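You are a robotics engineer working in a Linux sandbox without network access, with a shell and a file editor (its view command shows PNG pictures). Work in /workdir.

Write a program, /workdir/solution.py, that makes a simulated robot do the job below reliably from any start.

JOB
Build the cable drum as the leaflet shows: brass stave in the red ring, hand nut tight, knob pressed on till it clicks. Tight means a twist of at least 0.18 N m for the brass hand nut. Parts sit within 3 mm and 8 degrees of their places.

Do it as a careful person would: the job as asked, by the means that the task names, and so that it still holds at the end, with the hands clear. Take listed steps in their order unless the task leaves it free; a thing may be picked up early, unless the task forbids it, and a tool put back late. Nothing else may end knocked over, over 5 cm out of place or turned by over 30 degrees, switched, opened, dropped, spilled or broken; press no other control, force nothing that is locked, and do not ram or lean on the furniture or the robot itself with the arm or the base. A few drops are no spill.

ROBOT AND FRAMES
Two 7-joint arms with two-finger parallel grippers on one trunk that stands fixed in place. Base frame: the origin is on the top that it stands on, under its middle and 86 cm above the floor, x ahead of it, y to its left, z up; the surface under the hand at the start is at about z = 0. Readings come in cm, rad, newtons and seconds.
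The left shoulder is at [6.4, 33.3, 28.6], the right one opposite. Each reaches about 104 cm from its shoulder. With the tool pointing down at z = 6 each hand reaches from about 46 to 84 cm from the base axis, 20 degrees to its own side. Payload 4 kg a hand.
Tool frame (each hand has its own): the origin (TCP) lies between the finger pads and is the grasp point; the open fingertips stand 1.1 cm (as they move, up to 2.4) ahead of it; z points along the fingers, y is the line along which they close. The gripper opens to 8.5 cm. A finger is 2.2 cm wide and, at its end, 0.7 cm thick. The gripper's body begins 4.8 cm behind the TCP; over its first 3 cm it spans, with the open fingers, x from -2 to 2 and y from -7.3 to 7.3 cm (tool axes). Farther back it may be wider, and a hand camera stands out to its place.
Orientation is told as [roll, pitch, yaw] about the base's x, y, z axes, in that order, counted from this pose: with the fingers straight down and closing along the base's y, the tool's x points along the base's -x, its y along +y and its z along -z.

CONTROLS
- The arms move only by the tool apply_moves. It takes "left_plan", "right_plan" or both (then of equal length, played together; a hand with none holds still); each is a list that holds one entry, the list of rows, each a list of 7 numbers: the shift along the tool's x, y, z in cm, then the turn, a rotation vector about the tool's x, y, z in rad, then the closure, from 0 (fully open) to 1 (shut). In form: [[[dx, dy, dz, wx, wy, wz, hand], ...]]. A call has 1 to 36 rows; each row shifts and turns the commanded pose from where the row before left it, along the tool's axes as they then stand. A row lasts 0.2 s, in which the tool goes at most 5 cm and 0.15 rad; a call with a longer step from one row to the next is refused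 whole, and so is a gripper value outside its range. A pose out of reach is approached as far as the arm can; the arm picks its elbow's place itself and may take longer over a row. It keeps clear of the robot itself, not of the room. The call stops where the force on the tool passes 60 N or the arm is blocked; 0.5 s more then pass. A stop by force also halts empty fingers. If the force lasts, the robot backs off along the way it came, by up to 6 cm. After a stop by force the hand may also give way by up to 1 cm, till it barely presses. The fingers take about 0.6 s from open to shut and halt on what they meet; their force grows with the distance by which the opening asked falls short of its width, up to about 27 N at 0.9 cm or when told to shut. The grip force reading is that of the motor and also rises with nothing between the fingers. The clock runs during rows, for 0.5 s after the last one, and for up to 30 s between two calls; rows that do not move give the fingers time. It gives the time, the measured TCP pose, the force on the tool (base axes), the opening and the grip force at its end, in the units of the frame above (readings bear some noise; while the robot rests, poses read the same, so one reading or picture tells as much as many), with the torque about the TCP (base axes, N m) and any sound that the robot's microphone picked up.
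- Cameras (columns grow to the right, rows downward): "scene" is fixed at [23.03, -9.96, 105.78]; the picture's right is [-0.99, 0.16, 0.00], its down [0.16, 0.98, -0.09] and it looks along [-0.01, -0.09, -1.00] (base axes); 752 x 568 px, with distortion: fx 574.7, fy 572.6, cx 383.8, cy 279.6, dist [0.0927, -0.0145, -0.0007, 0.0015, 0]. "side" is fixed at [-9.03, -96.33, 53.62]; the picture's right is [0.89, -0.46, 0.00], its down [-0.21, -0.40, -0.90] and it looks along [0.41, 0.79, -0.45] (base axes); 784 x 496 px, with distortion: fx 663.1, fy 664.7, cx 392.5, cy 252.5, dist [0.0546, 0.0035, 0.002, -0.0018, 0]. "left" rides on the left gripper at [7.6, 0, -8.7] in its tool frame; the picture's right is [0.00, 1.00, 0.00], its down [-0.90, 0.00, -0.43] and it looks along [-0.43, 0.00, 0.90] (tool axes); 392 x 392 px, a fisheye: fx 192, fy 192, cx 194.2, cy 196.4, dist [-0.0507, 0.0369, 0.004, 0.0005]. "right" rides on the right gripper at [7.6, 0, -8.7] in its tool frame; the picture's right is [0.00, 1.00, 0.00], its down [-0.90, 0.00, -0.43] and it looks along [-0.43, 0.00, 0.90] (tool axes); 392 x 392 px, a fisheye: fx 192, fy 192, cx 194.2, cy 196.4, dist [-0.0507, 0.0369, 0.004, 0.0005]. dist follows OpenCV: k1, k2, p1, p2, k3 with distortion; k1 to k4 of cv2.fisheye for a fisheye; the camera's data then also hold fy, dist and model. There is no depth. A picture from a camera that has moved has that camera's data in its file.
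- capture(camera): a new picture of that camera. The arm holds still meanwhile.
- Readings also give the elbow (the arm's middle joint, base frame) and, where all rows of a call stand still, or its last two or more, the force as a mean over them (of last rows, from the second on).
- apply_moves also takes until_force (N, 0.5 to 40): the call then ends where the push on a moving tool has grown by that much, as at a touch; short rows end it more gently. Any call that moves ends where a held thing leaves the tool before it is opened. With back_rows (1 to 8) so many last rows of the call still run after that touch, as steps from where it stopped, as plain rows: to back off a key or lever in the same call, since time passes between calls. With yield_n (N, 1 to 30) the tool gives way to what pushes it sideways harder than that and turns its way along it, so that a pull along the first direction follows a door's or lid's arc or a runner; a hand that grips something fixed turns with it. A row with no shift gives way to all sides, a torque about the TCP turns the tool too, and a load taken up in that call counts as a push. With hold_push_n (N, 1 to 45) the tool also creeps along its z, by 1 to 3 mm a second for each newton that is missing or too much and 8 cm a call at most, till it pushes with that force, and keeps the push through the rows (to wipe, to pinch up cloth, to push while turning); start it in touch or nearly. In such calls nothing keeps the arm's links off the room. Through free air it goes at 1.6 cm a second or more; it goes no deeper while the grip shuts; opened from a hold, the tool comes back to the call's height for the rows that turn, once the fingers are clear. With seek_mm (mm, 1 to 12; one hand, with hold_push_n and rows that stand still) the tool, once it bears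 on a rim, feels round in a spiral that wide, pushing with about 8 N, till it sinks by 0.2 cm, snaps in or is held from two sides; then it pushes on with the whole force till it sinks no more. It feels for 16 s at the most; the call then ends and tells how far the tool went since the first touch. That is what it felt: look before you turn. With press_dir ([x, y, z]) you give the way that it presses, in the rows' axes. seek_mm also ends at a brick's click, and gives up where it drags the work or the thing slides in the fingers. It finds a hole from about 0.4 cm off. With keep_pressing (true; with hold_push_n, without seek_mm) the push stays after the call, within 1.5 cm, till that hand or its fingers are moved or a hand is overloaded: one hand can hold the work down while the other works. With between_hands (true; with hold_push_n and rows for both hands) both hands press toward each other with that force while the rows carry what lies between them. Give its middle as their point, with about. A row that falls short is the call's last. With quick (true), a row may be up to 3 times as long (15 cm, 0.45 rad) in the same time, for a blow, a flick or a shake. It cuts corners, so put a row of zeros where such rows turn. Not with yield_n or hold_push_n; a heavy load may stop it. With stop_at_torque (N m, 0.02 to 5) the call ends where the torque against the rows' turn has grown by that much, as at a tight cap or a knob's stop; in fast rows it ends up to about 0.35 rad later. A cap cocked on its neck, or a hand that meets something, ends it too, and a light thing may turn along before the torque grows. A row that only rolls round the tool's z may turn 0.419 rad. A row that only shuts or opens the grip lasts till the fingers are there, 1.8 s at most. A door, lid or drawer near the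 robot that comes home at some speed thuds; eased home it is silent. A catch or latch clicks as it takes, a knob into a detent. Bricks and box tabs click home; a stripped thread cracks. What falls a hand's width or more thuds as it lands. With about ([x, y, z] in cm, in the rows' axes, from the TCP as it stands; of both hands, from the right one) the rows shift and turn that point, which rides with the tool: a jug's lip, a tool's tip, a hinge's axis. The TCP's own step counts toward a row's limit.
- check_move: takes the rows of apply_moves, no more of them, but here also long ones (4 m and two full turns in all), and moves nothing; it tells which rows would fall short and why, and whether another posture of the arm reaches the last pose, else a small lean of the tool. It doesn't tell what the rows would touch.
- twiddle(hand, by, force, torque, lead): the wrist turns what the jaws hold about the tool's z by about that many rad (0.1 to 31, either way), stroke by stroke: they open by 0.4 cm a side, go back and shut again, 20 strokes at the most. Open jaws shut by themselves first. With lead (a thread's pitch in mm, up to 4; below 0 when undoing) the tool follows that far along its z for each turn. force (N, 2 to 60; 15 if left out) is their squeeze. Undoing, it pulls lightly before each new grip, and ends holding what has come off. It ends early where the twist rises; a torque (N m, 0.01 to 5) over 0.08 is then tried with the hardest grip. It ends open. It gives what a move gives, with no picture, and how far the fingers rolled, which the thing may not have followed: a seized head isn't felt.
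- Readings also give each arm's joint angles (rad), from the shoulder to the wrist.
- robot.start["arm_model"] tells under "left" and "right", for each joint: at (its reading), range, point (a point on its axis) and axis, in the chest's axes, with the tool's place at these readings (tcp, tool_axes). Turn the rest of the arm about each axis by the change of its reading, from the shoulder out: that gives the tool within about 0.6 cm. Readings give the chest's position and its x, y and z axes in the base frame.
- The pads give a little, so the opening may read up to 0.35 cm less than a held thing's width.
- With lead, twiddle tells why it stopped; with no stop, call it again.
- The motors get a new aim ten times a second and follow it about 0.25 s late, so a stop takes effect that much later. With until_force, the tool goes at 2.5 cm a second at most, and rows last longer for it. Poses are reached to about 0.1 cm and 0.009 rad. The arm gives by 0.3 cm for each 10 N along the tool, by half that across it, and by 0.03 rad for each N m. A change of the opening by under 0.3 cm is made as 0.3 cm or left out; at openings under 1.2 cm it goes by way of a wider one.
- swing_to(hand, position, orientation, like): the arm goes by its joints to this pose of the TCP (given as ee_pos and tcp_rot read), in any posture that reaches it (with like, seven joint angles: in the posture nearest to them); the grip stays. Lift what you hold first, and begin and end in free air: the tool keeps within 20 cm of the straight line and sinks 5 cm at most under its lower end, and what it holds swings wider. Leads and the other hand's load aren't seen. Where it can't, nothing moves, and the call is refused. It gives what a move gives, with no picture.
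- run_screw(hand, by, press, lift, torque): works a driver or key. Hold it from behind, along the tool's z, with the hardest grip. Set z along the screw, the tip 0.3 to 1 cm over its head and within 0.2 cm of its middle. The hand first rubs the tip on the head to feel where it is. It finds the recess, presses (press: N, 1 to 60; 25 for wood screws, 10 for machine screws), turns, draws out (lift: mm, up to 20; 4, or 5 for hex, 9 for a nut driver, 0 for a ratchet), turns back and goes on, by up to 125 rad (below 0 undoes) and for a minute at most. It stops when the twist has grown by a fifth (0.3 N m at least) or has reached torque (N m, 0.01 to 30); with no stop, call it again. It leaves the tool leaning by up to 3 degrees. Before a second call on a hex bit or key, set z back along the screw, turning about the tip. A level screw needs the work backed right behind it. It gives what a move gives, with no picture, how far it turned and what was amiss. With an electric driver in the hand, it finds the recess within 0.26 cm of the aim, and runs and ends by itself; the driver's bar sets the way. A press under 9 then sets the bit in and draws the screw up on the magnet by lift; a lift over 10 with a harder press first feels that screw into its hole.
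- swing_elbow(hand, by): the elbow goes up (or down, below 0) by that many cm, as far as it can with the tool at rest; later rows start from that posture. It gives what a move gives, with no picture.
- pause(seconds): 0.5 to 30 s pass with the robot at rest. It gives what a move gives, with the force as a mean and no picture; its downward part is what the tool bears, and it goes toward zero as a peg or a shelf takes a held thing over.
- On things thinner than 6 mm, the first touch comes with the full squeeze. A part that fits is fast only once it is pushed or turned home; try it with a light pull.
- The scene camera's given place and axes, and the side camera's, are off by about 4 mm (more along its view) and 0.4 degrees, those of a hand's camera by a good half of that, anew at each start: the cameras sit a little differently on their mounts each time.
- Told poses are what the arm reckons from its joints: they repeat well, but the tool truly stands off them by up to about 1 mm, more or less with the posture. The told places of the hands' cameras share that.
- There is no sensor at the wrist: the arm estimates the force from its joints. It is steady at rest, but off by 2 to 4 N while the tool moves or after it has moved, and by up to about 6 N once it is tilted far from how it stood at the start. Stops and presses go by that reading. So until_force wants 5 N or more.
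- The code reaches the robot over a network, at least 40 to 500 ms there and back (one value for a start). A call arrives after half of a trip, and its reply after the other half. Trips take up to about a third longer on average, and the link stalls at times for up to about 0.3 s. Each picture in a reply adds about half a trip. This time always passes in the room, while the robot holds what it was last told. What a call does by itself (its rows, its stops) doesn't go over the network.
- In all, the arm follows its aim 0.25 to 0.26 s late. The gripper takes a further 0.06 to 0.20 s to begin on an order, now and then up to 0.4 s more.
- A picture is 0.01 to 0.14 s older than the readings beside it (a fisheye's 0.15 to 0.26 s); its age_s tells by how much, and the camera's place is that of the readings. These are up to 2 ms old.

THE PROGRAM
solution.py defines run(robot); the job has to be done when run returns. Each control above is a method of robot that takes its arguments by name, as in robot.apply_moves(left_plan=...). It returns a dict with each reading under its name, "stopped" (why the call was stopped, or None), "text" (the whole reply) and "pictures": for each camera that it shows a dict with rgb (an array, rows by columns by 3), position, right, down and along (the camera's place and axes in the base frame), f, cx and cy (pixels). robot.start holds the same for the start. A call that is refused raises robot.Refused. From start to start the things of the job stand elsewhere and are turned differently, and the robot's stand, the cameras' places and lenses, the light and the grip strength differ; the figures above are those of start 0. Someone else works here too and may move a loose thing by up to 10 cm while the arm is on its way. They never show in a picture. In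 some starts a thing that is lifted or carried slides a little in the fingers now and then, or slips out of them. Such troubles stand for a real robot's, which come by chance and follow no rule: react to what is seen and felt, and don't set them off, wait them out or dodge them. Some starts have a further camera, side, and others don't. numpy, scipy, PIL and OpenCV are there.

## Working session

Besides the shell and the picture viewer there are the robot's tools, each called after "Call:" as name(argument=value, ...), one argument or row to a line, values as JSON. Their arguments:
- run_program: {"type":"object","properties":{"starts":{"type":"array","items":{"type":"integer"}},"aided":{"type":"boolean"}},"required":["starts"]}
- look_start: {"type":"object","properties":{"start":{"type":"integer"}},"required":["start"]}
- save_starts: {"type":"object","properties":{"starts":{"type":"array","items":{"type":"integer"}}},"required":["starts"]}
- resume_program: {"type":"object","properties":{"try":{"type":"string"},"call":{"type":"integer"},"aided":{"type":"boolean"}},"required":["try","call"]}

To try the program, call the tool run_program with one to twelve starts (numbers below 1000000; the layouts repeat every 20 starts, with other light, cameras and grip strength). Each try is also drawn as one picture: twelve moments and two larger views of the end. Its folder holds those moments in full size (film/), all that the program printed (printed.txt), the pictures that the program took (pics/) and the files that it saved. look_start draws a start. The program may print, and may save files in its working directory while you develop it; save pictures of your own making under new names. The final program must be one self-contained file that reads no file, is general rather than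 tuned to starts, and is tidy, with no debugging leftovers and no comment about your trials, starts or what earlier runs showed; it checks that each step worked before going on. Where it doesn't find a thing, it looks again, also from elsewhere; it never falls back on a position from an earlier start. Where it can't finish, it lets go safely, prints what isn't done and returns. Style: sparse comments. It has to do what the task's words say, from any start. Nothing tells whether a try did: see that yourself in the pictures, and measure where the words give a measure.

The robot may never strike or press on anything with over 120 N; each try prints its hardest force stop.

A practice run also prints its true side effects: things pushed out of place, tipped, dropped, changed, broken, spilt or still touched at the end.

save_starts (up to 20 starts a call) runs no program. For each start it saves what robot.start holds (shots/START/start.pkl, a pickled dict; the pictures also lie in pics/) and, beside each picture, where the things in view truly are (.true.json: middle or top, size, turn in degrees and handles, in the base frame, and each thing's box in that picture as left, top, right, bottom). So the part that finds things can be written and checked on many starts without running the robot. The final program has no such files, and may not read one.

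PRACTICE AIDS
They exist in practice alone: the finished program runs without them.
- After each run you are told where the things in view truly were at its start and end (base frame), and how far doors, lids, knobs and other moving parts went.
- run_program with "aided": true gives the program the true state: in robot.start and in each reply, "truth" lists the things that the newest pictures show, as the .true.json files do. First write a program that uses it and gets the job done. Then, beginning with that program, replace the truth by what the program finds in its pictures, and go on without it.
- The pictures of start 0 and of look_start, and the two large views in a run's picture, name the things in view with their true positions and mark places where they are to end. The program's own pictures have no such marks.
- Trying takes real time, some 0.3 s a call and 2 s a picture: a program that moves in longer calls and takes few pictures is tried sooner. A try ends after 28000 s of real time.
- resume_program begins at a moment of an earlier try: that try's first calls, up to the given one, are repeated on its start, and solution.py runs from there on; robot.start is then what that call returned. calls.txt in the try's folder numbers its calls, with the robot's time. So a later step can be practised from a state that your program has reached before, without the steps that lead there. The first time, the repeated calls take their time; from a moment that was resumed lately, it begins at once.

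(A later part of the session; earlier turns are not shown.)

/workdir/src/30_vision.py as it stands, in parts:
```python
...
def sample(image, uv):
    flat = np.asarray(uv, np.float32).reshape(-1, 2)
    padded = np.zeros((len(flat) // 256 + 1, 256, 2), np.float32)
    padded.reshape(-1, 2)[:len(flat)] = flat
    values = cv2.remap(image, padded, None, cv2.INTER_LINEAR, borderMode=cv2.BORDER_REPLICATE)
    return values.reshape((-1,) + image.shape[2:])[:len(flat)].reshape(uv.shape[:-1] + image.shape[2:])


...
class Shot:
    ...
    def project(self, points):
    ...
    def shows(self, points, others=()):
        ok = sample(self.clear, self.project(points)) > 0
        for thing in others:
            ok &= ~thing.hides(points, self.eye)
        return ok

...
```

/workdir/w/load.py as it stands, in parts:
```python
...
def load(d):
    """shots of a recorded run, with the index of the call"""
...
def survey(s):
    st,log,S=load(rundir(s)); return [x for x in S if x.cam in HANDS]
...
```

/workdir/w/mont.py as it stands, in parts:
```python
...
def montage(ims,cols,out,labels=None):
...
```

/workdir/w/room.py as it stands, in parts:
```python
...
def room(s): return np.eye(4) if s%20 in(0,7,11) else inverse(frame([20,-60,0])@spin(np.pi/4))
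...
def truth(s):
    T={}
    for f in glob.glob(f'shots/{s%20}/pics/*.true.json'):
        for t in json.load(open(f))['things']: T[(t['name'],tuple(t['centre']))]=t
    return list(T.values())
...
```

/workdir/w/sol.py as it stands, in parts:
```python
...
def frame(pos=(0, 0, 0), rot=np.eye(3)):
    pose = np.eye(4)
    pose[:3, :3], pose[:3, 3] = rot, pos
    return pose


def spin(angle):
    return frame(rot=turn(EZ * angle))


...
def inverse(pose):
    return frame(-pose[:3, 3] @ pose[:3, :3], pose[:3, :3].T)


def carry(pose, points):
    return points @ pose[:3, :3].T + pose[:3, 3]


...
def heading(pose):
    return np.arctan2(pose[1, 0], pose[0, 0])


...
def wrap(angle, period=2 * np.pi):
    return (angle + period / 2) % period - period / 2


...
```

```bash
cd /workdir && cat src/50_arm.py src/60_hand.py src/70_bench.py
```

```text
# ---------------------------------------------------------------- arms

def tip_depth(gap):
    """How far the fingertips stand ahead of the TCP at this opening."""
    return np.sqrt(5.75 ** 2 - (gap / 2 - 0.57) ** 2) - 3.31


def block(x0, x1, y0, y1, z0, z1, radius, pitch):
    """Balls (x, y, z, radius) that fill a box."""
    lines = [np.linspace(a + 0.75 * radius, b - 0.75 * radius, max(2, int(np.ceil((b - a - 1.5 * radius) / pitch)) + 1))
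             for a, b in ((x0, x1), (y0, y1), (z0, z1))]
    return np.array([(*centre, radius) for centre in itertools.product(*lines)])


def strut(start, end, radius, offset):
    return np.array([(x, y, z, radius) for y, z in np.linspace(start, end, 5) for x in (-offset, offset)])


def finger(gap):
    tip, y = tip_depth(gap), gap / 2
    bend = (5.6 + 0.15 * gap, -6.8 - 0.25 * gap)
    return [block(-1.1, 1.1, y, y + 0.7, tip - 0.6, tip, 0.12, 0.7),
            block(-1.1, 1.1, y, y + 1.3, tip - 3.75, tip - 0.65, 0.2, 1.0),
            block(-1.4, 1.4, y, y + 2.7, tip - 5.6, tip - 3.9, 0.6, 1.9),
            strut((1.6, -8.0), (y + 0.8, tip - 4.5), 0.7, 1.3),
            strut((y + 2.2, tip - 4.9), bend, 0.9, 0.8), strut((3.1, -9.3), bend, 0.9, 0.8)]


PALM = block(-2, 2, -4.2, 4.2, -9.7, -4.8, 0.6, 1.3)
PALM = PALM[(np.abs(PALM[:, 0]) > 1.5) | (PALM[:, 2] > -5.5)]
WRIST = np.vstack([
    np.column_stack([polar(2.85, around(12)), np.full((12, 2), (-10.5, 1.0))]),
    block(-5.7, -3.3, -2, 2, -12.8, -8.1, 1.0, 1.7), block(4, 8.5, -4.7, 4.7, -20.5, -15.5, 2.2, 3.1),
    [(0, 0, -13.5, 4.0), (0, 0, -17.5, 4.4), (0, 0, -21.5, 4.6), (0, 0, -26, 5.0), (8.3, 0, -10.2, 2.2),
     (5.2, 0, -12, 1.6)]])


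@lru_cache(maxsize=None)
def jaw_pieces(gap):
    one = finger(gap)
    return one + [piece * (1, -1, 1, 1) for piece in one] + [PALM]


def hand_balls(gap, load=None):
    """The gripper at this opening and what it holds, in the tool frame."""
    balls = jaw_pieces(round(float(gap), 1)) + [WRIST]
    if load:
        points = carry(load.pose, load.body.hull[::len(load.body.hull) // 60 + 1])
        balls = balls + [np.column_stack([points, np.zeros(len(points))])]
    return np.vstack(balls)


def placed(poses, balls):
    """The centres of the balls at each of the poses."""
    return balls[:, :3] @ np.swapaxes(poses[..., :3, :3], -1, -2) + poses[..., None, :3, 3]


def hand_clearance(things, poses, balls, limit=3.0):
    return clearance(things, placed(poses, balls), balls[:, 3], limit)


LIMB_SHARES = np.array([(1 - s, s, 0) for s in np.linspace(0.4, 1, 5)] + [(0, 1 - s, s) for s in np.linspace(0.2, 1, 5)])
LIMB_RADII = np.array([5.5, 5.5, 5.5, 6, 7, 6, 5.2, 5, 5.3, 6])


class Arm:
    """Kinematics of one arm. Its methods take stacks of postures."""

    def __init__(self, model, chest):
        self.axes = unit(np.array(model['axis']) @ chest[:3, :3].T)
        self.points = carry(chest, np.array(model['point']))
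        self.home = np.array(model['at'])
        self.low, self.high = np.array(model['range']).T
        self.home_tool = chest @ frame(model['tcp'], turn(turn_vector(np.array(model['tool_axes']).T)))
        self.skews = np.cross(np.eye(3), self.axes[:, None])
        self.shoulder = self.points[1]
        self.signs = np.where(np.arange(7) % 2, 1, -np.sign(self.axes[0, 2]))

    def links(self, q):
        angle = (q - self.home)[..., None, None]
        rots = np.eye(3) + np.sin(angle) * self.skews + (1 - np.cos(angle)) * (self.skews @ self.skews)
        links = np.zeros(q.shape + (4, 4))
        links[..., :3, :3], links[..., 3, 3] = rots, 1
        links[..., :3, 3] = self.points - (rots @ self.points[..., None])[..., 0]
        for i in range(1, 7):
            links[..., i, :, :] = links[..., i - 1, :, :] @ links[..., i, :, :]
        return links

    def joints(self, links):
        rots = links[..., :3, :3]
        return (rots @ self.points[..., None])[..., 0] + links[..., :3, 3], (rots @ self.axes[..., None])[..., 0]

    def tool(self, q):
        return self.links(q)[..., 6, :, :] @ self.home_tool

    def jacobian(self, q):
        links = self.links(q)
        tool = links[..., 6, :, :] @ self.home_tool
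        points, axes = self.joints(links)
        linear = np.cross(axes, tool[..., None, :3, 3] - points) / 50
        return tool, np.swapaxes(np.concatenate([linear, axes], -1), -1, -2)

    def solve(self, goals, q, rounds=14):
        """Postures for the goals, reached from q by the least motion, and how far each falls short."""
        q = np.array(q, float)
        for _ in range(rounds):
            tool, jacobian = self.jacobian(q)
            error = np.hstack([(goals[:, :3, 3] - tool[:, :3, 3]) / 50,
                               turn_vector(goals[:, :3, :3] @ np.swapaxes(tool[:, :3, :3], 1, 2))])
            across = np.swapaxes(jacobian, 1, 2)
            step = (across @ np.linalg.solve(jacobian @ across + 1e-4 * np.eye(6), error[..., None]))[..., 0]
            q += step / np.maximum(1, np.abs(step).max(1, keepdims=True) / 0.6)
        return q, np.linalg.norm(error, axis=1) * 50

    def postures(self, goals):
        """For each goal, postures with the elbow up and to either side. Those that miss it are NaN."""
        wrists = goals[:, :3, 3] - 31 * goals[:, :3, 2] - self.shoulder
        bearing = np.arctan2(wrists[:, 1], wrists[:, 0])
        seeds = np.array([(0.7 * side, 0.6, 0.8 * side, 1.9, -0.8 * side, 0.7, 0) for side in (0, -1, 1)])
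        seeds = seeds * self.signs + np.eye(7)[0] * bearing[:, None, None] * self.axes[0, 2]
        goals = np.repeat(goals, seeds.shape[1], 0)
        q = seeds.reshape(-1, 7)
        across = np.swapaxes(self.tool(q)[:, :3, :3], 1, 2) @ goals[:, :3, :3]
        roll = np.arctan2(across[:, 1, 0] - across[:, 0, 1], across[:, 0, 0] + across[:, 1, 1])
        q[:, 6] += roll * np.sign(self.axes[6] @ self.home_tool[:3, 2])
        q, miss = self.solve(goals, q)
        q = wrap(q)
        q[(miss > 0.02) | (self.room_to_turn(q) < 0.06)] = np.nan
        return q.reshape(seeds.shape)

    def trace(self, q, poses):
        """The postures that the controller passes when it leads the tool from q through the poses."""
        path = [q]
        for pose in poses:
            q, miss = self.solve(pose[None], path[-1][None], 3)
            if miss[0] > 0.1 or np.abs(q[0] - path[-1]).max() > 0.5:
                return None
            path.append(q[0])
        path = np.array(path)
        return path if self.room_to_turn(path[1:]).min() > 0.04 else None

    def limbs(self, q):
        """Centres of balls along the upper arm and forearm."""
        points = self.joints(self.links(q))[0]
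        return LIMB_SHARES @ points[..., 1::2, :]

    def clearance(self, things, q, balls, limit=3.0):
        centres = np.concatenate([placed(self.tool(q), balls), self.limbs(q)], -2)
        return clearance(things, centres, np.r_[balls[:, 3], LIMB_RADII], limit)

    def room_to_turn(self, q):
        return np.minimum(q - self.low, self.high - q).min(-1)

    def strain(self, q):
        """A cost that grows near the joints' limits and near postures in which the tool loses a direction."""
        agility = np.linalg.svd(self.jacobian(q)[1], compute_uv=False)[..., -1]
        return 6 * np.maximum(0.3 - self.room_to_turn(q), 0) + 15 * np.maximum(0.15 - agility, 0)

    def route(self, things, start, goal, balls):
        """Postures between which the joints can swing straight, from start to goal, clear of the things."""
        ends = self.clearance(things, np.array([start, goal]), balls)

        def free(q):
            left = np.abs(q[:, None] - (start, goal)).max(2)
            return self.clearance(things, q, balls) > np.minimum((ends - 0.3 + 4 * left).min(1), 1.8)

        def open_leg(a, b):
            q = np.linspace(a, b, int(np.abs(b - a).max() / 0.025) + 3)
            tcp = self.tool(q)[:, :3, 3]
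            bow = np.linalg.norm(tcp - np.linspace(tcp[0], tcp[-1], len(q)), axis=1).max()
            return bow < 15 and tcp[:, 2].min() > min(tcp[0, 2], tcp[-1, 2]) - 3.5 and free(q[::4]).all() and free(q).all()

        if open_leg(start, goal):
            return [goal]
        random = np.random.default_rng(0)
        for spread in (0.0, 0.25, 0.5):
            shares = np.clip(random.uniform(-0.2, 1.2, (150, 1)), 0, 1)
            vias = start + (goal - start) * shares + random.normal(0, spread, (150, 7))
            lifted = self.tool(vias)
            lifted[:, :3, 3] += random.uniform(0, 1, (150, 1)) * (random.normal(0, 5, (150, 3)) + 20 * EZ)
            vias = self.solve(lifted, vias, 6)[0]
            nodes = np.vstack([start, goal, vias[(self.room_to_turn(vias) > 0.1) & free(vias)]])
            steps = np.abs(nodes[:, None] - nodes)
            costs, checked = steps.max(2) + 0.2 * steps.sum(2) + 0.3, set()
            for _ in range(150):
                before = dijkstra(costs, indices=0, return_predecessors=True)[1]
                if before[1] < 0:
                    break
                path = [1]
                while path[0]:
                    path.insert(0, before[path[0]])
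                for leg in zip(path, path[1:]):
                    if leg not in checked and not open_leg(*nodes[list(leg)]):
                        costs[leg] = 0
                        break
                    checked.add(leg)
                else:
                    return list(nodes[path[1:]])
        raise Trouble('no clear way for the arm')


# ---------------------------------------------------------------- the robot

OPEN = 8.52
HAND_CAMERA = frame((7.58, 0, -8.73), Rotation.from_euler('xyz', (-0.4437, 0, np.pi / 2)).as_matrix())
TRUNK = [rod((0, 0, 0), (0, 0, 5), 4.9), rod((0, 0, 5), (0, 0, 9), 3.5), rod((-1.2, 0, 11), (-30, 0, 130), 2.4),
         Thing(Body('bracket', [box(-12.5, 6.6, -3.1, 3.1, 8.5, 13)]), np.eye(4))]


def stages(start, end, pace=1.0, roll=0.13):
    """Poses along the straight way from start to end, at most pace cm and roll rad apart."""
    distance, angle = apart(start, end)
    count = int(max(distance / pace, angle / roll)) + 1
    return [between(start, end, (i + 1) / count) for i in range(count)]


class Link:
    """The robot with its latest readings."""

    def __init__(self, robot):
        self.robot, self.readings = robot, robot.start

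    def call(self, control, **arguments):
        try:
            self.readings = getattr(self.robot, control)(**arguments)
        except self.robot.Refused as refusal:
            raise Trouble(f'{control} was refused: {refusal}') from refusal
        return self.readings['stopped']


class Hand:
    """One arm with its gripper and camera. load is what it holds, placed in the tool frame."""

    def __init__(self, link, side):
        self.link, self.side = link, side
        start = link.readings
        chest = frame(start['chest position'], np.array(start['chest axes']).T)
        self.arm = Arm(start['arm_model'][side], chest)
        self.mount = Mount(HAND_CAMERA)
        self.closure, self.load, self.settled = 0.0, None, True
        foot = self.arm.points[0] * (1, 1, 0)
        self.column = [rod(foot, foot + 22 * EZ, 5.0), rod(foot + 22 * EZ, foot + 34 * EZ, 7.0)]

    def reading(self, name):
        return np.array(self.link.readings[f'{self.side}_{name}'], float)

    @property
    def pose(self):
        return frame(self.reading('ee_pos'), Rotation.from_euler('xyz', self.reading('tcp_rot')).as_matrix() @ TOOL_DOWN)

    @property
    def posture(self):
        return self.reading('joint angles')

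    @property
    def gap(self):
        return float(self.reading('finger_gap'))

    @property
    def balls(self):
        return hand_balls(self.gap, self.load)

    def as_obstacle(self):
        shoulder, elbow, wrist = self.arm.joints(self.arm.links(self.posture))[0][1::2]
        ends = ((shoulder, elbow, 7), (elbow, wrist, 6.5), (wrist, carry(self.pose, -3 * EZ), 9.5))
        return self.column + [rod(a - 6 * unit(b - a), b + 6 * unit(b - a), radius, 2.0) for a, b, radius in ends]

    def as_blockers(self, jaws_only):
        pieces = jaw_pieces(round(self.gap, 1)) + ([] if jaws_only else [WRIST])
        limbs = np.column_stack([self.arm.limbs(self.posture), LIMB_RADII])
        return ([np.column_stack([placed(self.pose, piece), piece[:, 3]]) for piece in pieces]
                + ([] if jaws_only else [limbs[:5], limbs[4:]]))

    def follow(self, poses, **options):
        """Leads the tool through the poses, one a row. Gives the reason if it was stopped."""
        self.settled = False
        for first in range(0, len(poses), 34):
            rows, last = [], self.pose
            for pose in poses[first:first + 34]:
                step = inverse(last) @ pose
                rows.append([*map(float, step[:3, 3]), *map(float, turn_vector(step[:3, :3])), self.closure])
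                last = pose
            stopped = self.link.call('apply_moves', **{f'{self.side}_plan': [rows]}, **options)
            if stopped:
                return stopped
        return None

    def glide(self, *goals, pace=3.0, **options):
        ways = [stages(a, b, pace) for a, b in zip([self.pose, *goals], goals)]
        return self.follow(sum(ways, []), **options)

    def open_to(self, gap):
        self.closure = float(np.clip(1 - gap / OPEN, 0, 1))
        return self.follow([self.pose])

    def swing(self, posture, pose):
        self.settled = False
        return self.link.call('swing_to', hand=self.side, position=pose[:3, 3].tolist(), like=posture.tolist(),
                              orientation=Rotation.from_matrix(pose[:3, :3] @ TOOL_DOWN).as_euler('xyz').tolist())

    def traced(self, things, posture, poses, balls, room):
        """The posture at the end of a glide through the poses, if that keeps room from the things."""
        path = self.arm.trace(posture, poses)
        return path[-1] if path is not None and self.arm.clearance(things, path[1:], balls).min() > room else None

    def travel(self, things, posture):
        """Goes to the posture by a clear way: along straight lines where the arm can, else by its joints."""
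        for via in self.arm.route(things, self.posture, posture, self.balls):
            pose = self.arm.tool(via)
            room = min(1.8, self.arm.clearance(things, np.array([self.posture, via]), self.balls).min() - 0.2)
            end = self.traced(things, self.posture, stages(self.pose, pose, 1.5, 0.07), self.balls, room)
            if end is not None and np.abs(end - via).max() < 0.25:
                stopped = self.glide(pose, pace=4.0)
            else:
                stopped = self.swing(via, pose)
            if stopped:
                raise Trouble(f'the arm was stopped on its way: {stopped}')

    def options(self, things, goals, costs, balls, room, start=None):
        """(cost, goal's index, posture) for the goals that can be reached with room to spare, the cheapest first."""
        goals, costs = np.asarray(goals), np.asarray(costs, float)
        index = np.flatnonzero(hand_clearance(things, goals, balls, room + 0.1) > room)
        if not len(index):
            return []
        postures = self.arm.postures(goals[index])
        row, column = np.nonzero(~np.isnan(postures[..., 0]))
        index, postures = index[row], postures[row, column]
        gaps = clearance(things, self.arm.limbs(postures), LIMB_RADII, 6.0)
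        steps = np.abs(postures - (self.posture if start is None else start))
        costs = (costs[index] + self.arm.strain(postures) + 0.1 * (6 - gaps) + 0.25 * steps.max(1) + 0.05 * steps.sum(1)
                 + 0.4 * np.abs(postures[:, 2]))
        return [(costs[i], index[i], postures[i]) for i in np.argsort(costs) if gaps[i] > 1.5]

    def viewpoints(self, target, distance):
        """Tool poses from which the camera has the target well in view, and how far each leans."""
        leans = [np.zeros(3)] + list(with_z(polar(0.4, around(6)), 0))
        rots = np.array([turn(lean) @ turn(EZ * yaw) @ TOOL_DOWN for lean in leans for yaw in around(12)])
        reach = self.mount.pose[:3, 3] + distance * unit(np.array((-0.15, 0, 1)))
        return np.array([frame(target - rot @ reach, rot) for rot in rots]), np.arccos(-rots[:, 2, 2].clip(-1, 1))


# ---------------------------------------------------------------- the bench

UNSEEN = Thing(Body('what may stand on the bench', [box(-60, 120, -110, 110, 0, 8.5)]), np.eye(4))


class Bench:
    """The robot's two hands, what is known of the things around them, and the pictures that tell it."""

    def __init__(self, robot):
        self.link = Link(robot)
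        self.hands = [Hand(self.link, side) for side in HANDS]
        self.hand = self.hands[0]
        self.room, self.trays, self.loose, self.built, self.shots = [], [], [], [], []
        self.base = self.leaflet = None

    def other(self, hand):
        return self.hands[hand is self.hands[0]]

    def obstacles(self, hand=None):
        hand = hand or self.hand
        return (TRUNK + hand.column + self.other(hand).as_obstacle() + self.room + self.trays + self.loose
                + ([self.base] if self.base else []) + [Thing(t.body, self.base.pose @ t.pose) for t in self.built])

    def shot(self, camera, picture):
        blockers = [piece for hand in self.hands for piece in hand.as_blockers(hand.side == camera)]
        if camera not in HANDS:
            return Shot(picture, Mount(camera_pose(picture)), blockers=blockers)
        hand = self.hands[HANDS.index(camera)]
        return Shot(picture, hand.mount, hand.pose, blockers)

    def look(self, camera=None):
        if not all(hand.settled for hand in self.hands):
            self.link.call('pause', seconds=0.5)
            for hand in self.hands:
                hand.settled = True
        camera = camera or self.hand.side
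        return self.shot(camera, self.link.robot.capture(camera=camera)['pictures'][camera])

    def go_to_first(self, hand, postures):
        for posture in postures[:5]:
            try:
                return hand.travel(self.obstacles(hand), posture)
            except Trouble:
                continue
        raise Trouble(f'the {hand.side} arm finds no way to where it should be')

    def look_at(self, target, distance, unlike=()):
        """A picture of the target from above, with the camera turned otherwise than in the shots unlike."""
        views = [self.hand.viewpoints(target, distance * scale) for scale in (1, 1.25)]
        goals = np.concatenate([poses for poses, _ in views])
        costs = np.concatenate([2 * leans + 0.8 * i for i, (_, leans) in enumerate(views)])
        for shot in unlike:
            costs += 3 * np.maximum(goals[:, :3, 0] @ shot.carrier[:3, 0] + 0.2, 0)
        options = self.hand.options(self.obstacles(), goals, costs, self.hand.balls, 2.0)
        self.go_to_first(self.hand, [posture for _, _, posture in options])
        return self.look()

    def survey_spots(self):
        """Points on either side of the base, along the wall, where the parts are laid out."""
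        x, y, _ = local(self.leaflet, self.base.pose[:3, 3])
        return carry(self.leaflet, np.array([(-12, y + 20, 1), (-24, y + 19, 1), (-25, y - 14, 1), (-25, y - 30, 1),
                                             (-12, y - 28, 1), (-12, y - 14, 1)]))

    def park(self, hand):
        """Takes a hand out of the way of the other."""
        worker = self.other(hand)
        postures = worker.arm.postures(np.array([frame(spot + EZ * z, turn(EZ * yaw) @ TOOL_DOWN) for z in (5, 20)
                                                 for spot in self.survey_spots() for yaw in (0, 2)])).reshape(-1, 7)
        postures = postures[~np.isnan(postures[:, 0])]
        swept = np.vstack([worker.arm.limbs(postures).reshape(-1, 3), worker.arm.tool(postures)[:, :3, 3]])
        arm, start = hand.arm, hand.posture
        folded = np.random.default_rng(0).uniform((-2.5, -1.0, -0.6, 1.6, 0, 0.4, 0), (2.5, 0.5, 0.6, 2.25, 0, 1.6, 0), (1500, 7))
        folded[:, 6] = np.clip(start[6], -2.5, 2.5)
        tools, limbs = arm.tool(folded)[:, :3, 3], arm.limbs(folded)
        gaps = cKDTree(swept).query(np.concatenate([limbs, tools[:, None]], 1))[0].min(1)
        fine = (arm.clearance(self.obstacles(hand), folded, hand.balls, 5.0) > 3.5) & (tools[:, 2] > 28) & (limbs[:, -1, 2] < 66)
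        costs = (0.25 * np.maximum(35 - gaps, 0) + 0.1 * np.maximum(local(self.leaflet, tools)[:, 0] + 10, 0)
                 + np.abs(folded - start).max(1))
        self.go_to_first(hand, folded[fine][np.argsort(costs[fine])])

    def set_room(self, leaflet):
        self.leaflet = leaflet
        self.room = [Thing(SHEET, leaflet @ SHEET_LEAN, 0.6)] + [Thing(body, leaflet) for body in KEEP_OUT]

    def get_bearings(self):
        pictures = self.link.readings['pictures']
        shots = [self.shot(camera, pictures[camera]) for camera in pictures]
        self.base = find_base(shots)
        self.set_room(find_leaflet(shots, self.base.middle))
        self.loose = [UNSEEN]
        self.hand = min(self.hands, key=lambda hand: np.linalg.norm(hand.arm.shoulder - self.base.middle))
        self.park(self.other(self.hand))
        self.shots = [self.look_at(spot, 22) for spot in self.survey_spots()[:2]]
        near = []
        for _ in range(3):
            near.append(self.look_at(self.base.pose[:3, 3] + EZ, 24, near))
        self.shots += near + [self.look_at(spot, 22) for spot in self.survey_spots()[2:]]
        self.base = fit(BASE, self.base.pose, self.shots, FLAT, (8, 6, 4, 3, 2, 1.5, 1.2), mount=self.hand.mount)
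```

```bash
cd /workdir && cat w/load.py w/room.py w/dbg.py w/mock.py w/rec.py w/t3.py w/t4.py w/mont.py w/build.py; ls runs; ls shots | head -30
```

```text
from room import *
def rundir(s): return sorted(glob.glob(f'runs/00[678]_start{s}'))[0]
def load(d):
    """shots of a recorded run, with the index of the call"""
    st,log=pickle.load(open(d+'/rec.pkl','rb')); A=arms(st); r=st; M={h:Mount(HAND_CAMERA.copy()) for h in HANDS}; out=[]
    for i,(n,kw,o) in enumerate(log):
        if isinstance(o,str): continue
        if n=='capture':
            c=kw['camera']; p=o['pictures'][c]
            sh=Shot(p,M[c],toolpose(r,c),blockers(A,r,c)) if c in HANDS else Shot(p,Mount(camera_pose(p)),blockers=blockers(A,r,c))
            sh.cam,sh.call,sh.r,sh.pic=c,i,r,p; out.append(sh)
        elif 'time' in o: r=o
    return st,log,out
def survey(s):
    st,log,S=load(rundir(s)); return [x for x in S if x.cam in HANDS]
def crop(shot,p,size_cm,size=200,gamma=.8):
    uv,sl=shot.slopes(np.array([p],float)); half=size_cm/2*np.linalg.svd(sl[0])[1].mean(); c=uv[0]; s=size/(2*half)
    A=np.array([[s,0,size/2-s*c[0]],[0,s,size/2-s*c[1]]])
    im=cv2.warpAffine(shot.rgb,A,(size,size),flags=cv2.INTER_CUBIC)
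    return (255*(im/255)**gamma).astype(np.uint8)
from dbg import *
def start(s): return pickle.load(open(f'shots/{s}/start.pkl','rb'))
def room(s): return np.eye(4) if s%20 in(0,7,11) else inverse(frame([20,-60,0])@spin(np.pi/4))
def shot(s,c):
    st=start(s);p=st['pictures'][c]
    return Shot(p,Mount(inverse(room(s))@camera_pose(p)))
def ray(sh,uv):
    from scipy.optimize import least_squares
    f=lambda a: sh.project(carry(sh.pose,np.r_[a,1.]))-uv
    a=least_squares(f,[0,0]).x
    return sh.eye,unit(sh.pose[:3,:3]@np.r_[a,1])
def tri(obs):
    A=np.zeros((3,3));b=np.zeros(3);R=[ray(shot(s,c),np.array(uv,float)) for s,c,uv in obs]
    for o,d in R: M=np.eye(3)-np.outer(d,d);A+=M;b+=M@o
    p=np.linalg.solve(A,b); return p,[round(np.linalg.norm(np.cross(p-o,d)),2) for o,d in R]
def onz(s,c,uv,z=0):
    o,d=ray(shot(s,c),np.array(uv,float)); return o+d*(z-o[2])/d[2]
import json,glob
def truth(s):
    T={}
    for f in glob.glob(f'shots/{s%20}/pics/*.true.json'):
        for t in json.load(open(f))['things']: T[(t['name'],tuple(t['centre']))]=t
    return list(T.values())
def arms(st):
    chest=frame(st['chest position'],np.array(st['chest axes']).T)
    return {h:Arm(st['arm_model'][h],chest) for h in HANDS}
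def blockers(A,r,cam):
    out=[]
    for h in HANDS:
        T=toolpose(r,h); P=jaw_pieces(round(r[h+'_finger_gap'],1))+([] if cam==h else [WRIST])
        out+=[np.column_stack([placed(T,b),b[:,3]]) for b in P]
        if cam!=h:
            L=np.column_stack([A[h].limbs(np.array(r[h+'_joint angles'])),LIMB_RADII]); out+=[L[:5],L[4:]]
    return out
def start_shots(s):
    st=start(s);A=arms(st)
    return {c:Shot(p,Mount(camera_pose(p)),blockers=blockers(A,st,c)) for c,p in st['pictures'].items()}
import pickle,sys,numpy as np,cv2
from sol import *
from mont import montage
np.set_printoptions(precision=3,suppress=True,linewidth=200)
def toolpose(r,h): return frame(r[h+'_ee_pos'],Rotation.from_euler('xyz',r[h+'_tcp_rot']).as_matrix()@TOOL_DOWN)
CAM0=frame([7.58,0,-8.73],Rotation.from_euler('xyz',[-0.4437,0,np.pi/2]).as_matrix())
def overlay(shot,items,size=360,pad=1.25,others=(),gamma=.8):
    b,p=items[0]
    uv=shot.project(carry(p,b.hull)); c=(uv.min(0)+uv.max(0))/2; half=max((uv.max(0)-uv.min(0)).max()/2*pad,12)
    s=size/(2*half)
    A=np.array([[s,0,size/2-s*c[0]],[0,s,size/2-s*c[1]]])
    im=cv2.warpAffine(shot.rgb,A,(size,size),flags=cv2.INTER_CUBIC).clip(0,255)
    im=np.ascontiguousarray((255*(im/255)**gamma).astype(np.uint8))
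    for b,p in items:
        _,uv,n,_=shot.outline(b,p,others)
        for u in uv@A[:,:2].T+A[:,2]:
            cv2.circle(im,(int(u[0]*16),int(u[1]*16)),14,(0,255,0),-1,cv2.LINE_AA,4)
    return im
def pstr(p): return f"{p[:3,3]} yaw {np.degrees(heading(p)):.1f} tilt {np.degrees(tilt(p)):.1f}"
from room import *
class Mock:
    """kinematic stand-in"""
    class Refused(Exception): pass
    def __init__(m,s):
        m.start=start(s); m.r=dict(m.start); m.A=arms(m.start); m.t=0; m.n={}
    def put(m,h,q):
        T=m.A[h].tool(q); m.r=dict(m.r); m.r[h+'_joint angles']=q; m.r[h+'_ee_pos']=T[:3,3]; m.r[h+'_tcp_rot']=Rotation.from_matrix(T[:3,:3]@TOOL_DOWN).as_euler('xyz')
    def swing_to(m,hand,position,orientation,like):
        m.t+=np.abs(np.array(like)-m.r[hand+'_joint angles']).max()/.33+1; m.n['swing']=m.n.get('swing',0)+1; m.put(hand,np.array(like)); return m.r
    def apply_moves(m,**kw):
        for h in HANDS:
            for row in kw.get(h+'_plan',[[]])[0]:
                T=toolpose(m.r,h)@frame(row[:3],turn(row[3:6])); q=m.A[h].solve(T[None],np.array(m.r[h+'_joint angles'])[None],4)[0][0]; m.put(h,q); m.t+=.2
                m.r[h+'_finger_gap']=8.52*(1-row[6])
        m.t+=.5; m.n['glide']=m.n.get('glide',0)+1; return m.r
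    def pause(m,seconds): m.t+=seconds; return m.r
    def capture(m,camera): return m.start
if __name__=='__main__':
    import time
    for s in range(20):
        m=Mock(s); b=Bench(m); t=time.time()
        try: b.get_bearings()
        except Trouble as e: print('TROUBLE',e)
        R=inverse(room(s)); print(s,b.hand.side,pstr(R@b.leaflet),'park',(R@b.other(b.hand).pose)[:3,3].round(),b.other(b.hand).posture.round(1),m.n,round(m.t),round(time.time()-t,1),[int(np.degrees(np.pi-tilt(x.carrier))) for x in b.shots],[int(x.eye[2]) for x in b.shots])
import pickle as _pickle, time as _time
class Recorder:
    def __init__(s,robot):
        s._r=robot; s.start=robot.start; s.Refused=robot.Refused; s.log=[]; s.t0=_time.time(); s.spent=0; s.truth=robot.start.get('truth')
    def __getattr__(s,name):
        def f(**kw):
            t=_time.time()
            try: o=getattr(s._r,name)(**kw)
            except s.Refused as ex:
                s.log.append((name,kw,str(ex))); raise
            s.spent+=_time.time()-t
            if o.get('truth'): s.truth=o['truth']
            s.log.append((name,kw,o)); return o
        return f
    def save(s):
        _pickle.dump((s.start,s.log),open('rec.pkl','wb'))
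        T=[o['time'] for _,_,o in s.log if isinstance(o,dict) and 'time' in o]
        print('calls',len(s.log),'sim',T[-1:] ,'real %.0f robot %.0f'%(_time.time()-s.t0,s.spent),'clock',_time.strftime('%H:%M:%S',_time.gmtime(s.t0)))
from load import *
import time
cal={}
for s in range(20):
    S=survey(s); t=time.time(); b=find_base(S); s0=b.support
    b=fit(BASE,b.pose,S,FLAT,(4,4,3,3,2,1.5,1.5,1.2),mount=S[0].mount); d=inverse(HAND_CAMERA)@S[0].mount.pose; tr=[t for t in truth(s) if t['name'].startswith('flanged')][0]
    cal[s]=(S[0].mount.pose,b.pose)
    print(s,(b.pose[:2,3]-tr['centre'][:2]).round(2),round(wrap(np.degrees(heading(b.pose))-tr['yaw'],360),1),round(s0,2),round(b.support,2),d[:3,3].round(2),turn_vector(d[:3,:3]),round(time.time()-t,1))
pickle.dump(cal,open('w/cal.pkl','wb'))
from load import *
log,mv=pickle.load(open('runs/004_start0/log.pkl','rb'))
M={h:Mount(HAND_CAMERA.copy()) for h in HANDS}; A=arms(start(0))
S={i:Shot(l['pic'],M[l['cam']],toolpose(l['r'],l['cam']),blockers(A,l['r'],l['cam'])) for i,l in enumerate(log) if l['cam'] in HANDS}
b=fit(BASE,frame([32.2,-15.1,0])@spin(np.radians(31)),[S[i] for i in (0,1,3,4,5,6)],FLAT,(5,4,3,2,1.5,1.5,1.2),mount=M['left'])
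M['right'].pose=pickle.load(open('w/cal.pkl','rb'))[0][0]
V=survey(0)
for v in V: v.mount=M['right']
R=[S[i] for i in range(21,28)]+V
ims=[];F={}
def T(b,pos,yaw,idx,sh=R):
    f=fit(b,frame(pos)@spin(np.radians(yaw)),sh,np.array([3,3,.01,1e-4,1e-4,1]),(3,3,2,1.5,1.5)); F[b.name]=f
    print(b.name,pstr(f.pose),round(f.support,2),f.count)
    for i in idx: ims.append(overlay(S[i],[(b,f.pose)],size=320,pad=1.15))
L=[S[i] for i in range(0,11)]
if __name__=='__main__':
    T(FLANGE,[38.1,4.5,1],-90,[8,10],L);T(BRASS_STAVE,[28.6,4.5,1.1],0,[10,7],L);T(SILVER_STAVE,[28.6,10.3,1.1],0,[10,7],L)
    T(BEARING,[26.1,-47.4,0],0,[22,23]);T(COLLAR,[22.5,-36.1,1],0,[23,22]);T(SPROCKET,[29.1,-33.5,1],-90,[23,24,22]);T(WASHER,[29.1,-42,1.8],0,[23,22,21])
    T(NUT,[35.6,-40.5,1],0,[24,23,25]);T(KNOB,[40.2,-29.1,1],0,[26,24,23]);T(CRANK,[37.1-2.85*.682,-49.9-2.85*.731,0],47,[21,24,25,22]);T(SLEEVE,[22.6,-30.7,1],0,[23,22])
    ims+=[crop(S[i],carry(b.pose,EZ*12.7),5.5,320) for i in (5,6)]
    montage(ims,6,'w/m.png')
import sys,pickle,numpy as np,cv2
def montage(ims,cols,out,labels=None):
    h=max(i.shape[0] for i in ims); w=max(i.shape[1] for i in ims)
    rows=(len(ims)+cols-1)//cols
    M=np.zeros((rows*h,cols*w,3),np.uint8)
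    for k,i in enumerate(ims):
        y,x=(k//cols)*h,(k%cols)*w
        M[y:y+i.shape[0],x:x+i.shape[1]]=i
        if labels: cv2.putText(M,str(labels[k]),(x+3,y+14),0,0.45,(255,255,0),1)
    cv2.imwrite(out,M[...,::-1])
if __name__=='__main__':
    log,_=pickle.load(open(sys.argv[1]+'/log.pkl','rb'))
    idx=eval(sys.argv[2]); sc=float(sys.argv[3]); cols=int(sys.argv[4])
    crop=eval(sys.argv[5]) if len(sys.argv)>5 else None
    ims=[]
    for i in idx:
        im=log[i]['pic']['rgb']
        if crop: im=im[crop[1]:crop[3],crop[0]:crop[2]]
        ims.append(cv2.resize(im,None,fx=sc,fy=sc,interpolation=cv2.INTER_CUBIC))
    montage(ims,cols,'w/m.png',[f"{i} {log[i]['tag']}" for i in idx])
import glob,sys
src=''.join(open(f).read() for f in sorted(glob.glob('/workdir/src/*.py')))
open('/workdir/w/sol.py','w').write(src)
if len(sys.argv)>1:
    extra=''.join(open(f).read() for f in sys.argv[1:] if f!='final')
    open('/workdir/solution.py','w').write(src+('\n\n'+extra if extra else ''))
002_start1
003_start0
004_start0
005_start0
006_start1
006_start13
006_start2
006_start7
007_start0
007_start10
007_start11
007_start12
007_start14
007_start15
007_start3
007_start4
007_start5
007_start6
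007_start8
007_start9
008_start16
008_start17
008_start18
008_start19
0
1
10
11
12
13
14
15
16
17
18
19
2
3
4
5
6
7
8
9
```

View /workdir/start0/pics/000_scene.png

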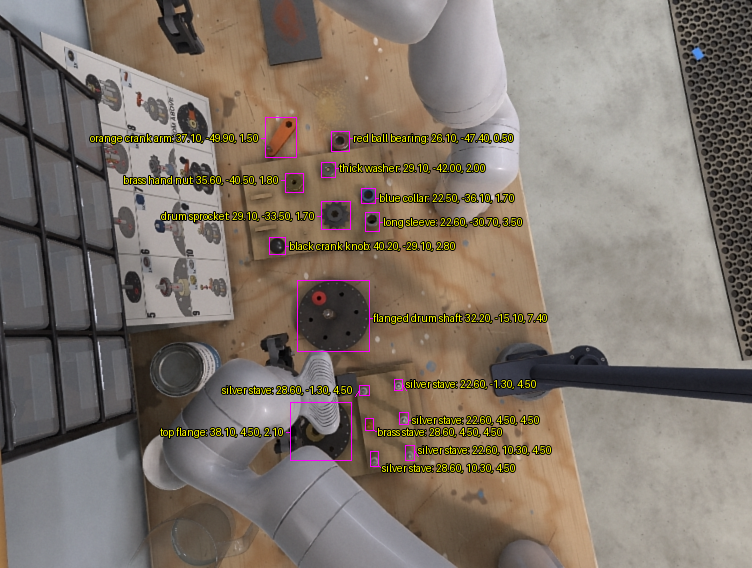

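```bash
cd /workdir && cat > w/orth.py <<'E'
from load import *
CAL=pickle.load(open('w/cal.pkl','rb'))
def csurvey(s):
    S=survey(s); S[0].mount.pose=CAL[s][0].copy(); return S
def ortho(S,pose,x,y,z,pitch=0.05,best=2):
    X,Y=np.meshgrid(np.arange(*x,pitch),np.arange(*y,pitch)[::-1]); P=carry(pose,np.stack([X,Y,X*0+z],-1)).reshape(-1,3)
    tot=np.zeros((len(P),3));w=np.zeros(len(P))+1e-30
    for sh in S:
        d=sh.eye-P; r=np.linalg.norm(d,axis=1); k=sh.shows(P)*(d[:,2]/r/r*25)**12
        tot+=sample(sh.rgb.astype(np.float32),sh.project(P))*k[:,None]; w+=k
    return (255*(tot/w[:,None]/255).clip(0,1)**.8).reshape(X.shape+(3,)).astype(np.uint8)
def tr(s,name): return [t for t in truth(s) if name in t['name']]
E
python3 - <<'E'
import sys; sys.path.insert(0,'w')
from orth import *
for t in truth(1): print(t)
E
```

```text
{'name': 'flanged drum shaft', 'centre': [31.8, 26.1, 7.4], 'size': [13.0, 13.0, 14.7], 'yaw': -145.0, 'tilt': 0, 'foot_top_z': [0.0, 14.7], 'box': [52, 105, 118, 165]}
{'name': 'brass stave', 'centre': [47.2, 38.1, 4.5], 'size': [1.4, 1.4, 6.8], 'yaw': -131.0, 'tilt': 0, 'foot_top_z': [1.1, 7.9], 'box': [131, 193, 142, 208]}
{'name': 'silver stave', 'centre': [43.4, 33.7, 4.5], 'size': [1.4, 1.4, 6.8], 'yaw': -131.0, 'tilt': 0, 'foot_top_z': [1.1, 7.9], 'box': [111, 178, 124, 192]}
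{'name': 'silver stave', 'centre': [46.5, 46.4, 4.5], 'size': [1.4, 1.4, 6.8], 'yaw': -131.0, 'tilt': 0, 'foot_top_z': [1.1, 7.9], 'box': [167, 190, 176, 205]}
{'name': 'silver stave', 'centre': [42.7, 42.1, 4.5], 'size': [1.4, 1.4, 6.8], 'yaw': -131.0, 'tilt': 0, 'foot_top_z': [1.1, 7.9], 'box': [146, 175, 156, 189]}
{'name': 'silver stave', 'centre': [38.9, 37.7, 4.5], 'size': [1.4, 1.4, 6.8], 'yaw': -131.0, 'tilt': 0, 'foot_top_z': [1.1, 7.9], 'box': [124, 160, 137, 172]}
{'name': 'silver stave', 'centre': [51.0, 42.5, 4.5], 'size': [1.4, 1.4, 6.8], 'yaw': -131.0, 'tilt': 0, 'foot_top_z': [1.1, 7.9], 'box': [151, 206, 161, 223]}
{'name': 'long sleeve', 'centre': [28.4, 16.4, 1.3], 'size': [2.6, 2.6, 5.0], 'yaw': -40.0, 'tilt': 90, 'foot_top_z': [-0.1, 2.7], 'box': [47, 116, 71, 140]}
{'name': 'top flange', 'centre': [53.4, 22.3, 2.1], 'size': [12.0, 12.0, 2.2], 'yaw': 38.0, 'tilt': 0, 'foot_top_z': [1.0, 3.2], 'box': [75, 194, 112, 233]}
{'name': 'red ball bearing', 'centre': [12.8, -9.3, 0.5], 'size': [3.5, 3.5, 1.0], 'yaw': 167.0, 'tilt': 0, 'foot_top_z': [0.0, 1.0], 'box': [-7, 84, 7, 103]}
{'name': 'blue collar', 'centre': [14.2, -2.2, 1.2], 'size': [2.6, 2.6, 1.4], 'yaw': -86.0, 'tilt': 27, 'foot_top_z': [-0.2, 2.7], 'box': [6, 85, 17, 100]}
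{'name': 'drum sprocket', 'centre': [20.5, 9.7, 1.7], 'size': [4.8, 5.5, 1.3], 'yaw': -130.0, 'tilt': 0, 'foot_top_z': [1.0, 2.3], 'box': [29, 91, 49, 117]}
{'name': 'orange crank arm', 'centre': [24.9, -6.5, 2.5], 'size': [8.2, 2.8, 2.9], 'yaw': -93.0, 'tilt': 0, 'foot_top_z': [1.0, 3.9], 'box': [-5, 122, 17, 138]}
{'name': 'thick washer', 'centre': [15.1, 3.1, 2.0], 'size': [2.6, 2.6, 0.4], 'yaw': -130.0, 'tilt': 0, 'foot_top_z': [1.8, 2.2], 'box': [15, 84, 26, 98]}
{'name': 'brass hand nut', 'centre': [7.2, 6.2, 1.8], 'size': [3.2, 3.2, 1.6], 'yaw': -7.0, 'tilt': 0, 'foot_top_z': [1.0, 2.6], 'box': [17, 50, 35, 71]}
{'name': 'black crank knob', 'centre': [28.3, 7.8, 2.8], 'size': [3.0, 3.0, 3.6], 'yaw': -3.0, 'tilt': 0, 'foot_top_z': [1.0, 4.6], 'box': [27, 126, 41, 141]}
```

```bash
cd /workdir && python3 - <<'E'
import sys; sys.path.insert(0,'w')
from orth import *
ims=[]
for s in (0,1,2,3,4,5):
    S=csurvey(s)
    w=tr(s,'washer')[0]
    P=frame(np.array(w['centre'])*(1,1,0))@spin(np.radians(w['yaw']))
    im=ortho(S,P,(-16,16),(-16,16),1.0,0.07)
    for k in range(-15,16,5):
        u=int((k+16)/.07); cv2.line(im,(u,0),(u,6),(0,255,0),1); cv2.line(im,(0,u),(6,u),(0,255,0),1)
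    ims.append(im)
montage(ims,3,'w/m.png')
E
```

```text
(no output)
```

View /workdir/w/m.png

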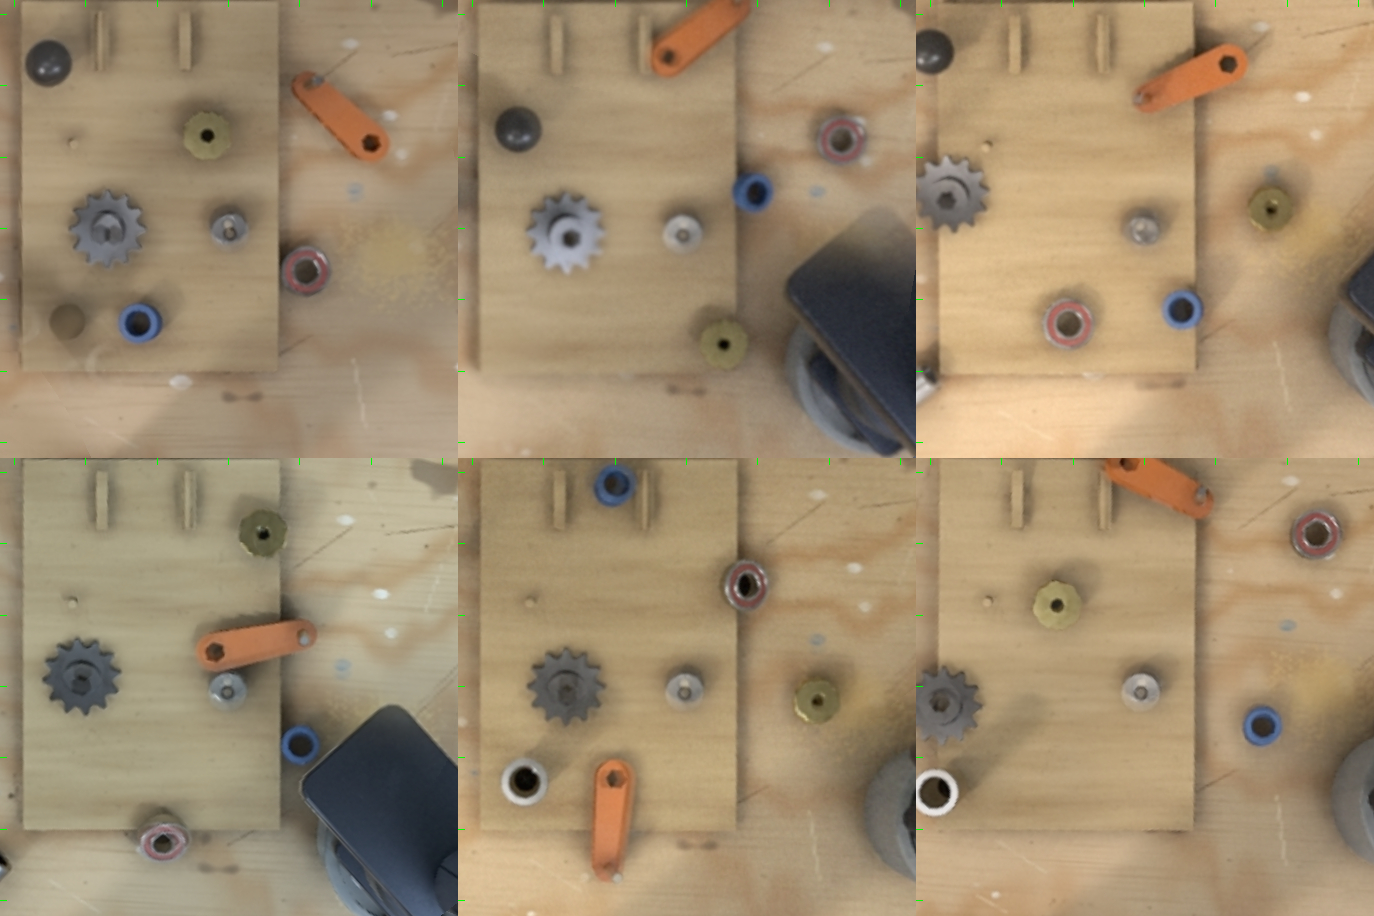

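```bash
cd /workdir && python3 - <<'E'
import sys; sys.path.insert(0,'w')
from orth import *
ims=[]
for s in (0,1,2):
    S=csurvey(s)
    w=tr(s,'brass stave')[0]
    P=frame(np.array(w['centre'])*(1,1,0))@spin(np.radians(w['yaw']))
    im=ortho(S,P,(-16,16),(-12,20),1.0,0.07)
    for k in range(-15,16,5):
        u=int((k+16)/.07); cv2.line(im,(u,0),(u,6),(0,255,0),1); u=int((20-k)/.07); cv2.line(im,(0,u),(6,u),(0,255,0),1)
    ims.append(im)
log,mv=pickle.load(open('runs/004_start0/log.pkl','rb'))
for i in (7,9,10): ims.append(cv2.resize(log[i]['pic']['rgb'][40:300,66:326],(457,457),interpolation=cv2.INTER_CUBIC))
montage(ims,3,'w/m.png')
for s in range(20):
    R=inverse(room(s)); w=tr(s,'washer')[0]; b=tr(s,'brass stave')[0]; f=tr(s,'flanged')[0]
    g=lambda t:(carry(R,np.array(t['centre']))[:2].round(1),round(wrap(t['yaw']+np.degrees(heading(R)),360)))
    print(s,g(w),g(b),g(f))
E
```

```text
0 (array([ 29.1, -42. ]), -90) (array([28.6,  4.5]), -90) (array([ 32.2, -15.1]), 31)
1 (array([ 28.5, -47.1]), -85) (array([26.4,  0.3]), -86) (array([ 24. , -19.1]), -100)
2 (array([ 28.2, -42.2]), -92) (array([27.9,  4.6]), -83) (array([ 22.8, -16.7]), -85)
3 (array([ 30. , -48.3]), -87) (array([29.8, -0.4]), -88) (array([ 32.4, -20.3]), -82)
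4 (array([ 28.3, -42. ]), -88) (array([25.2,  5.2]), -81) (array([ 25.2, -15.1]), -81)
5 (array([ 27. , -41.3]), -87) (array([25.3,  4. ]), -85) (array([ 33.3, -15. ]), 78)
6 (array([ 28.3, -42. ]), -93) (array([29.1,  5.5]), -93) (array([ 25.2, -16.3]), -173)
7 (array([ 27.8, -44.5]), -79) (array([30.7,  3.7]), -92) (array([ 30.5, -15.9]), -178)
8 (array([ 29.1, -42. ]), -90) (array([30.3,  6.3]), -85) (array([ 21. , -16.7]), 121)
9 (array([ 29.1, -42. ]), -90) (array([25.7,  4.7]), -88) (array([ 24.2, -16.2]), 127)
10 (array([ 29.1, -42. ]), -90) (array([27.8,  1.9]), -91) (array([ 21.6, -17.6]), 101)
11 (array([ 29.1, -42. ]), -90) (array([28.6,  4.5]), -90) (array([ 31.9, -16.4]), -19)
12 (array([ 29.1, -42. ]), -90) (array([28.4,  4.4]), -92) (array([ 29.8, -15.3]), 21)
13 (array([ 29.1, -42. ]), -90) (array([27.5,  3.5]), -90) (array([ 26.6, -15.6]), -169)
14 (array([ 30.7, -41.8]), -88) (array([26.4,  5.8]), -87) (array([ 28.3, -16.4]), -10)
15 (array([ 28.2, -41.2]), -92) (array([28.7,  5.5]), -87) (array([ 23. , -16.2]), 5)
16 (array([ 29.1, -42. ]), -90) (array([26.2,  5.5]), -93) (array([ 28.9, -15.2]), 112)
17 (array([ 29.1, -47. ]), -90) (array([28.8,  0. ]), -88) (array([ 26.6, -21. ]), 22)
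18 (array([ 29.1, -42. ]), -90) (array([30. ,  5.5]), -90) (array([ 24.5, -15.2]), 47)
19 (array([ 29.1, -42. ]), -90) (array([24.7,  4.6]), -93) (array([ 28.7, -15.5]), 68)
```

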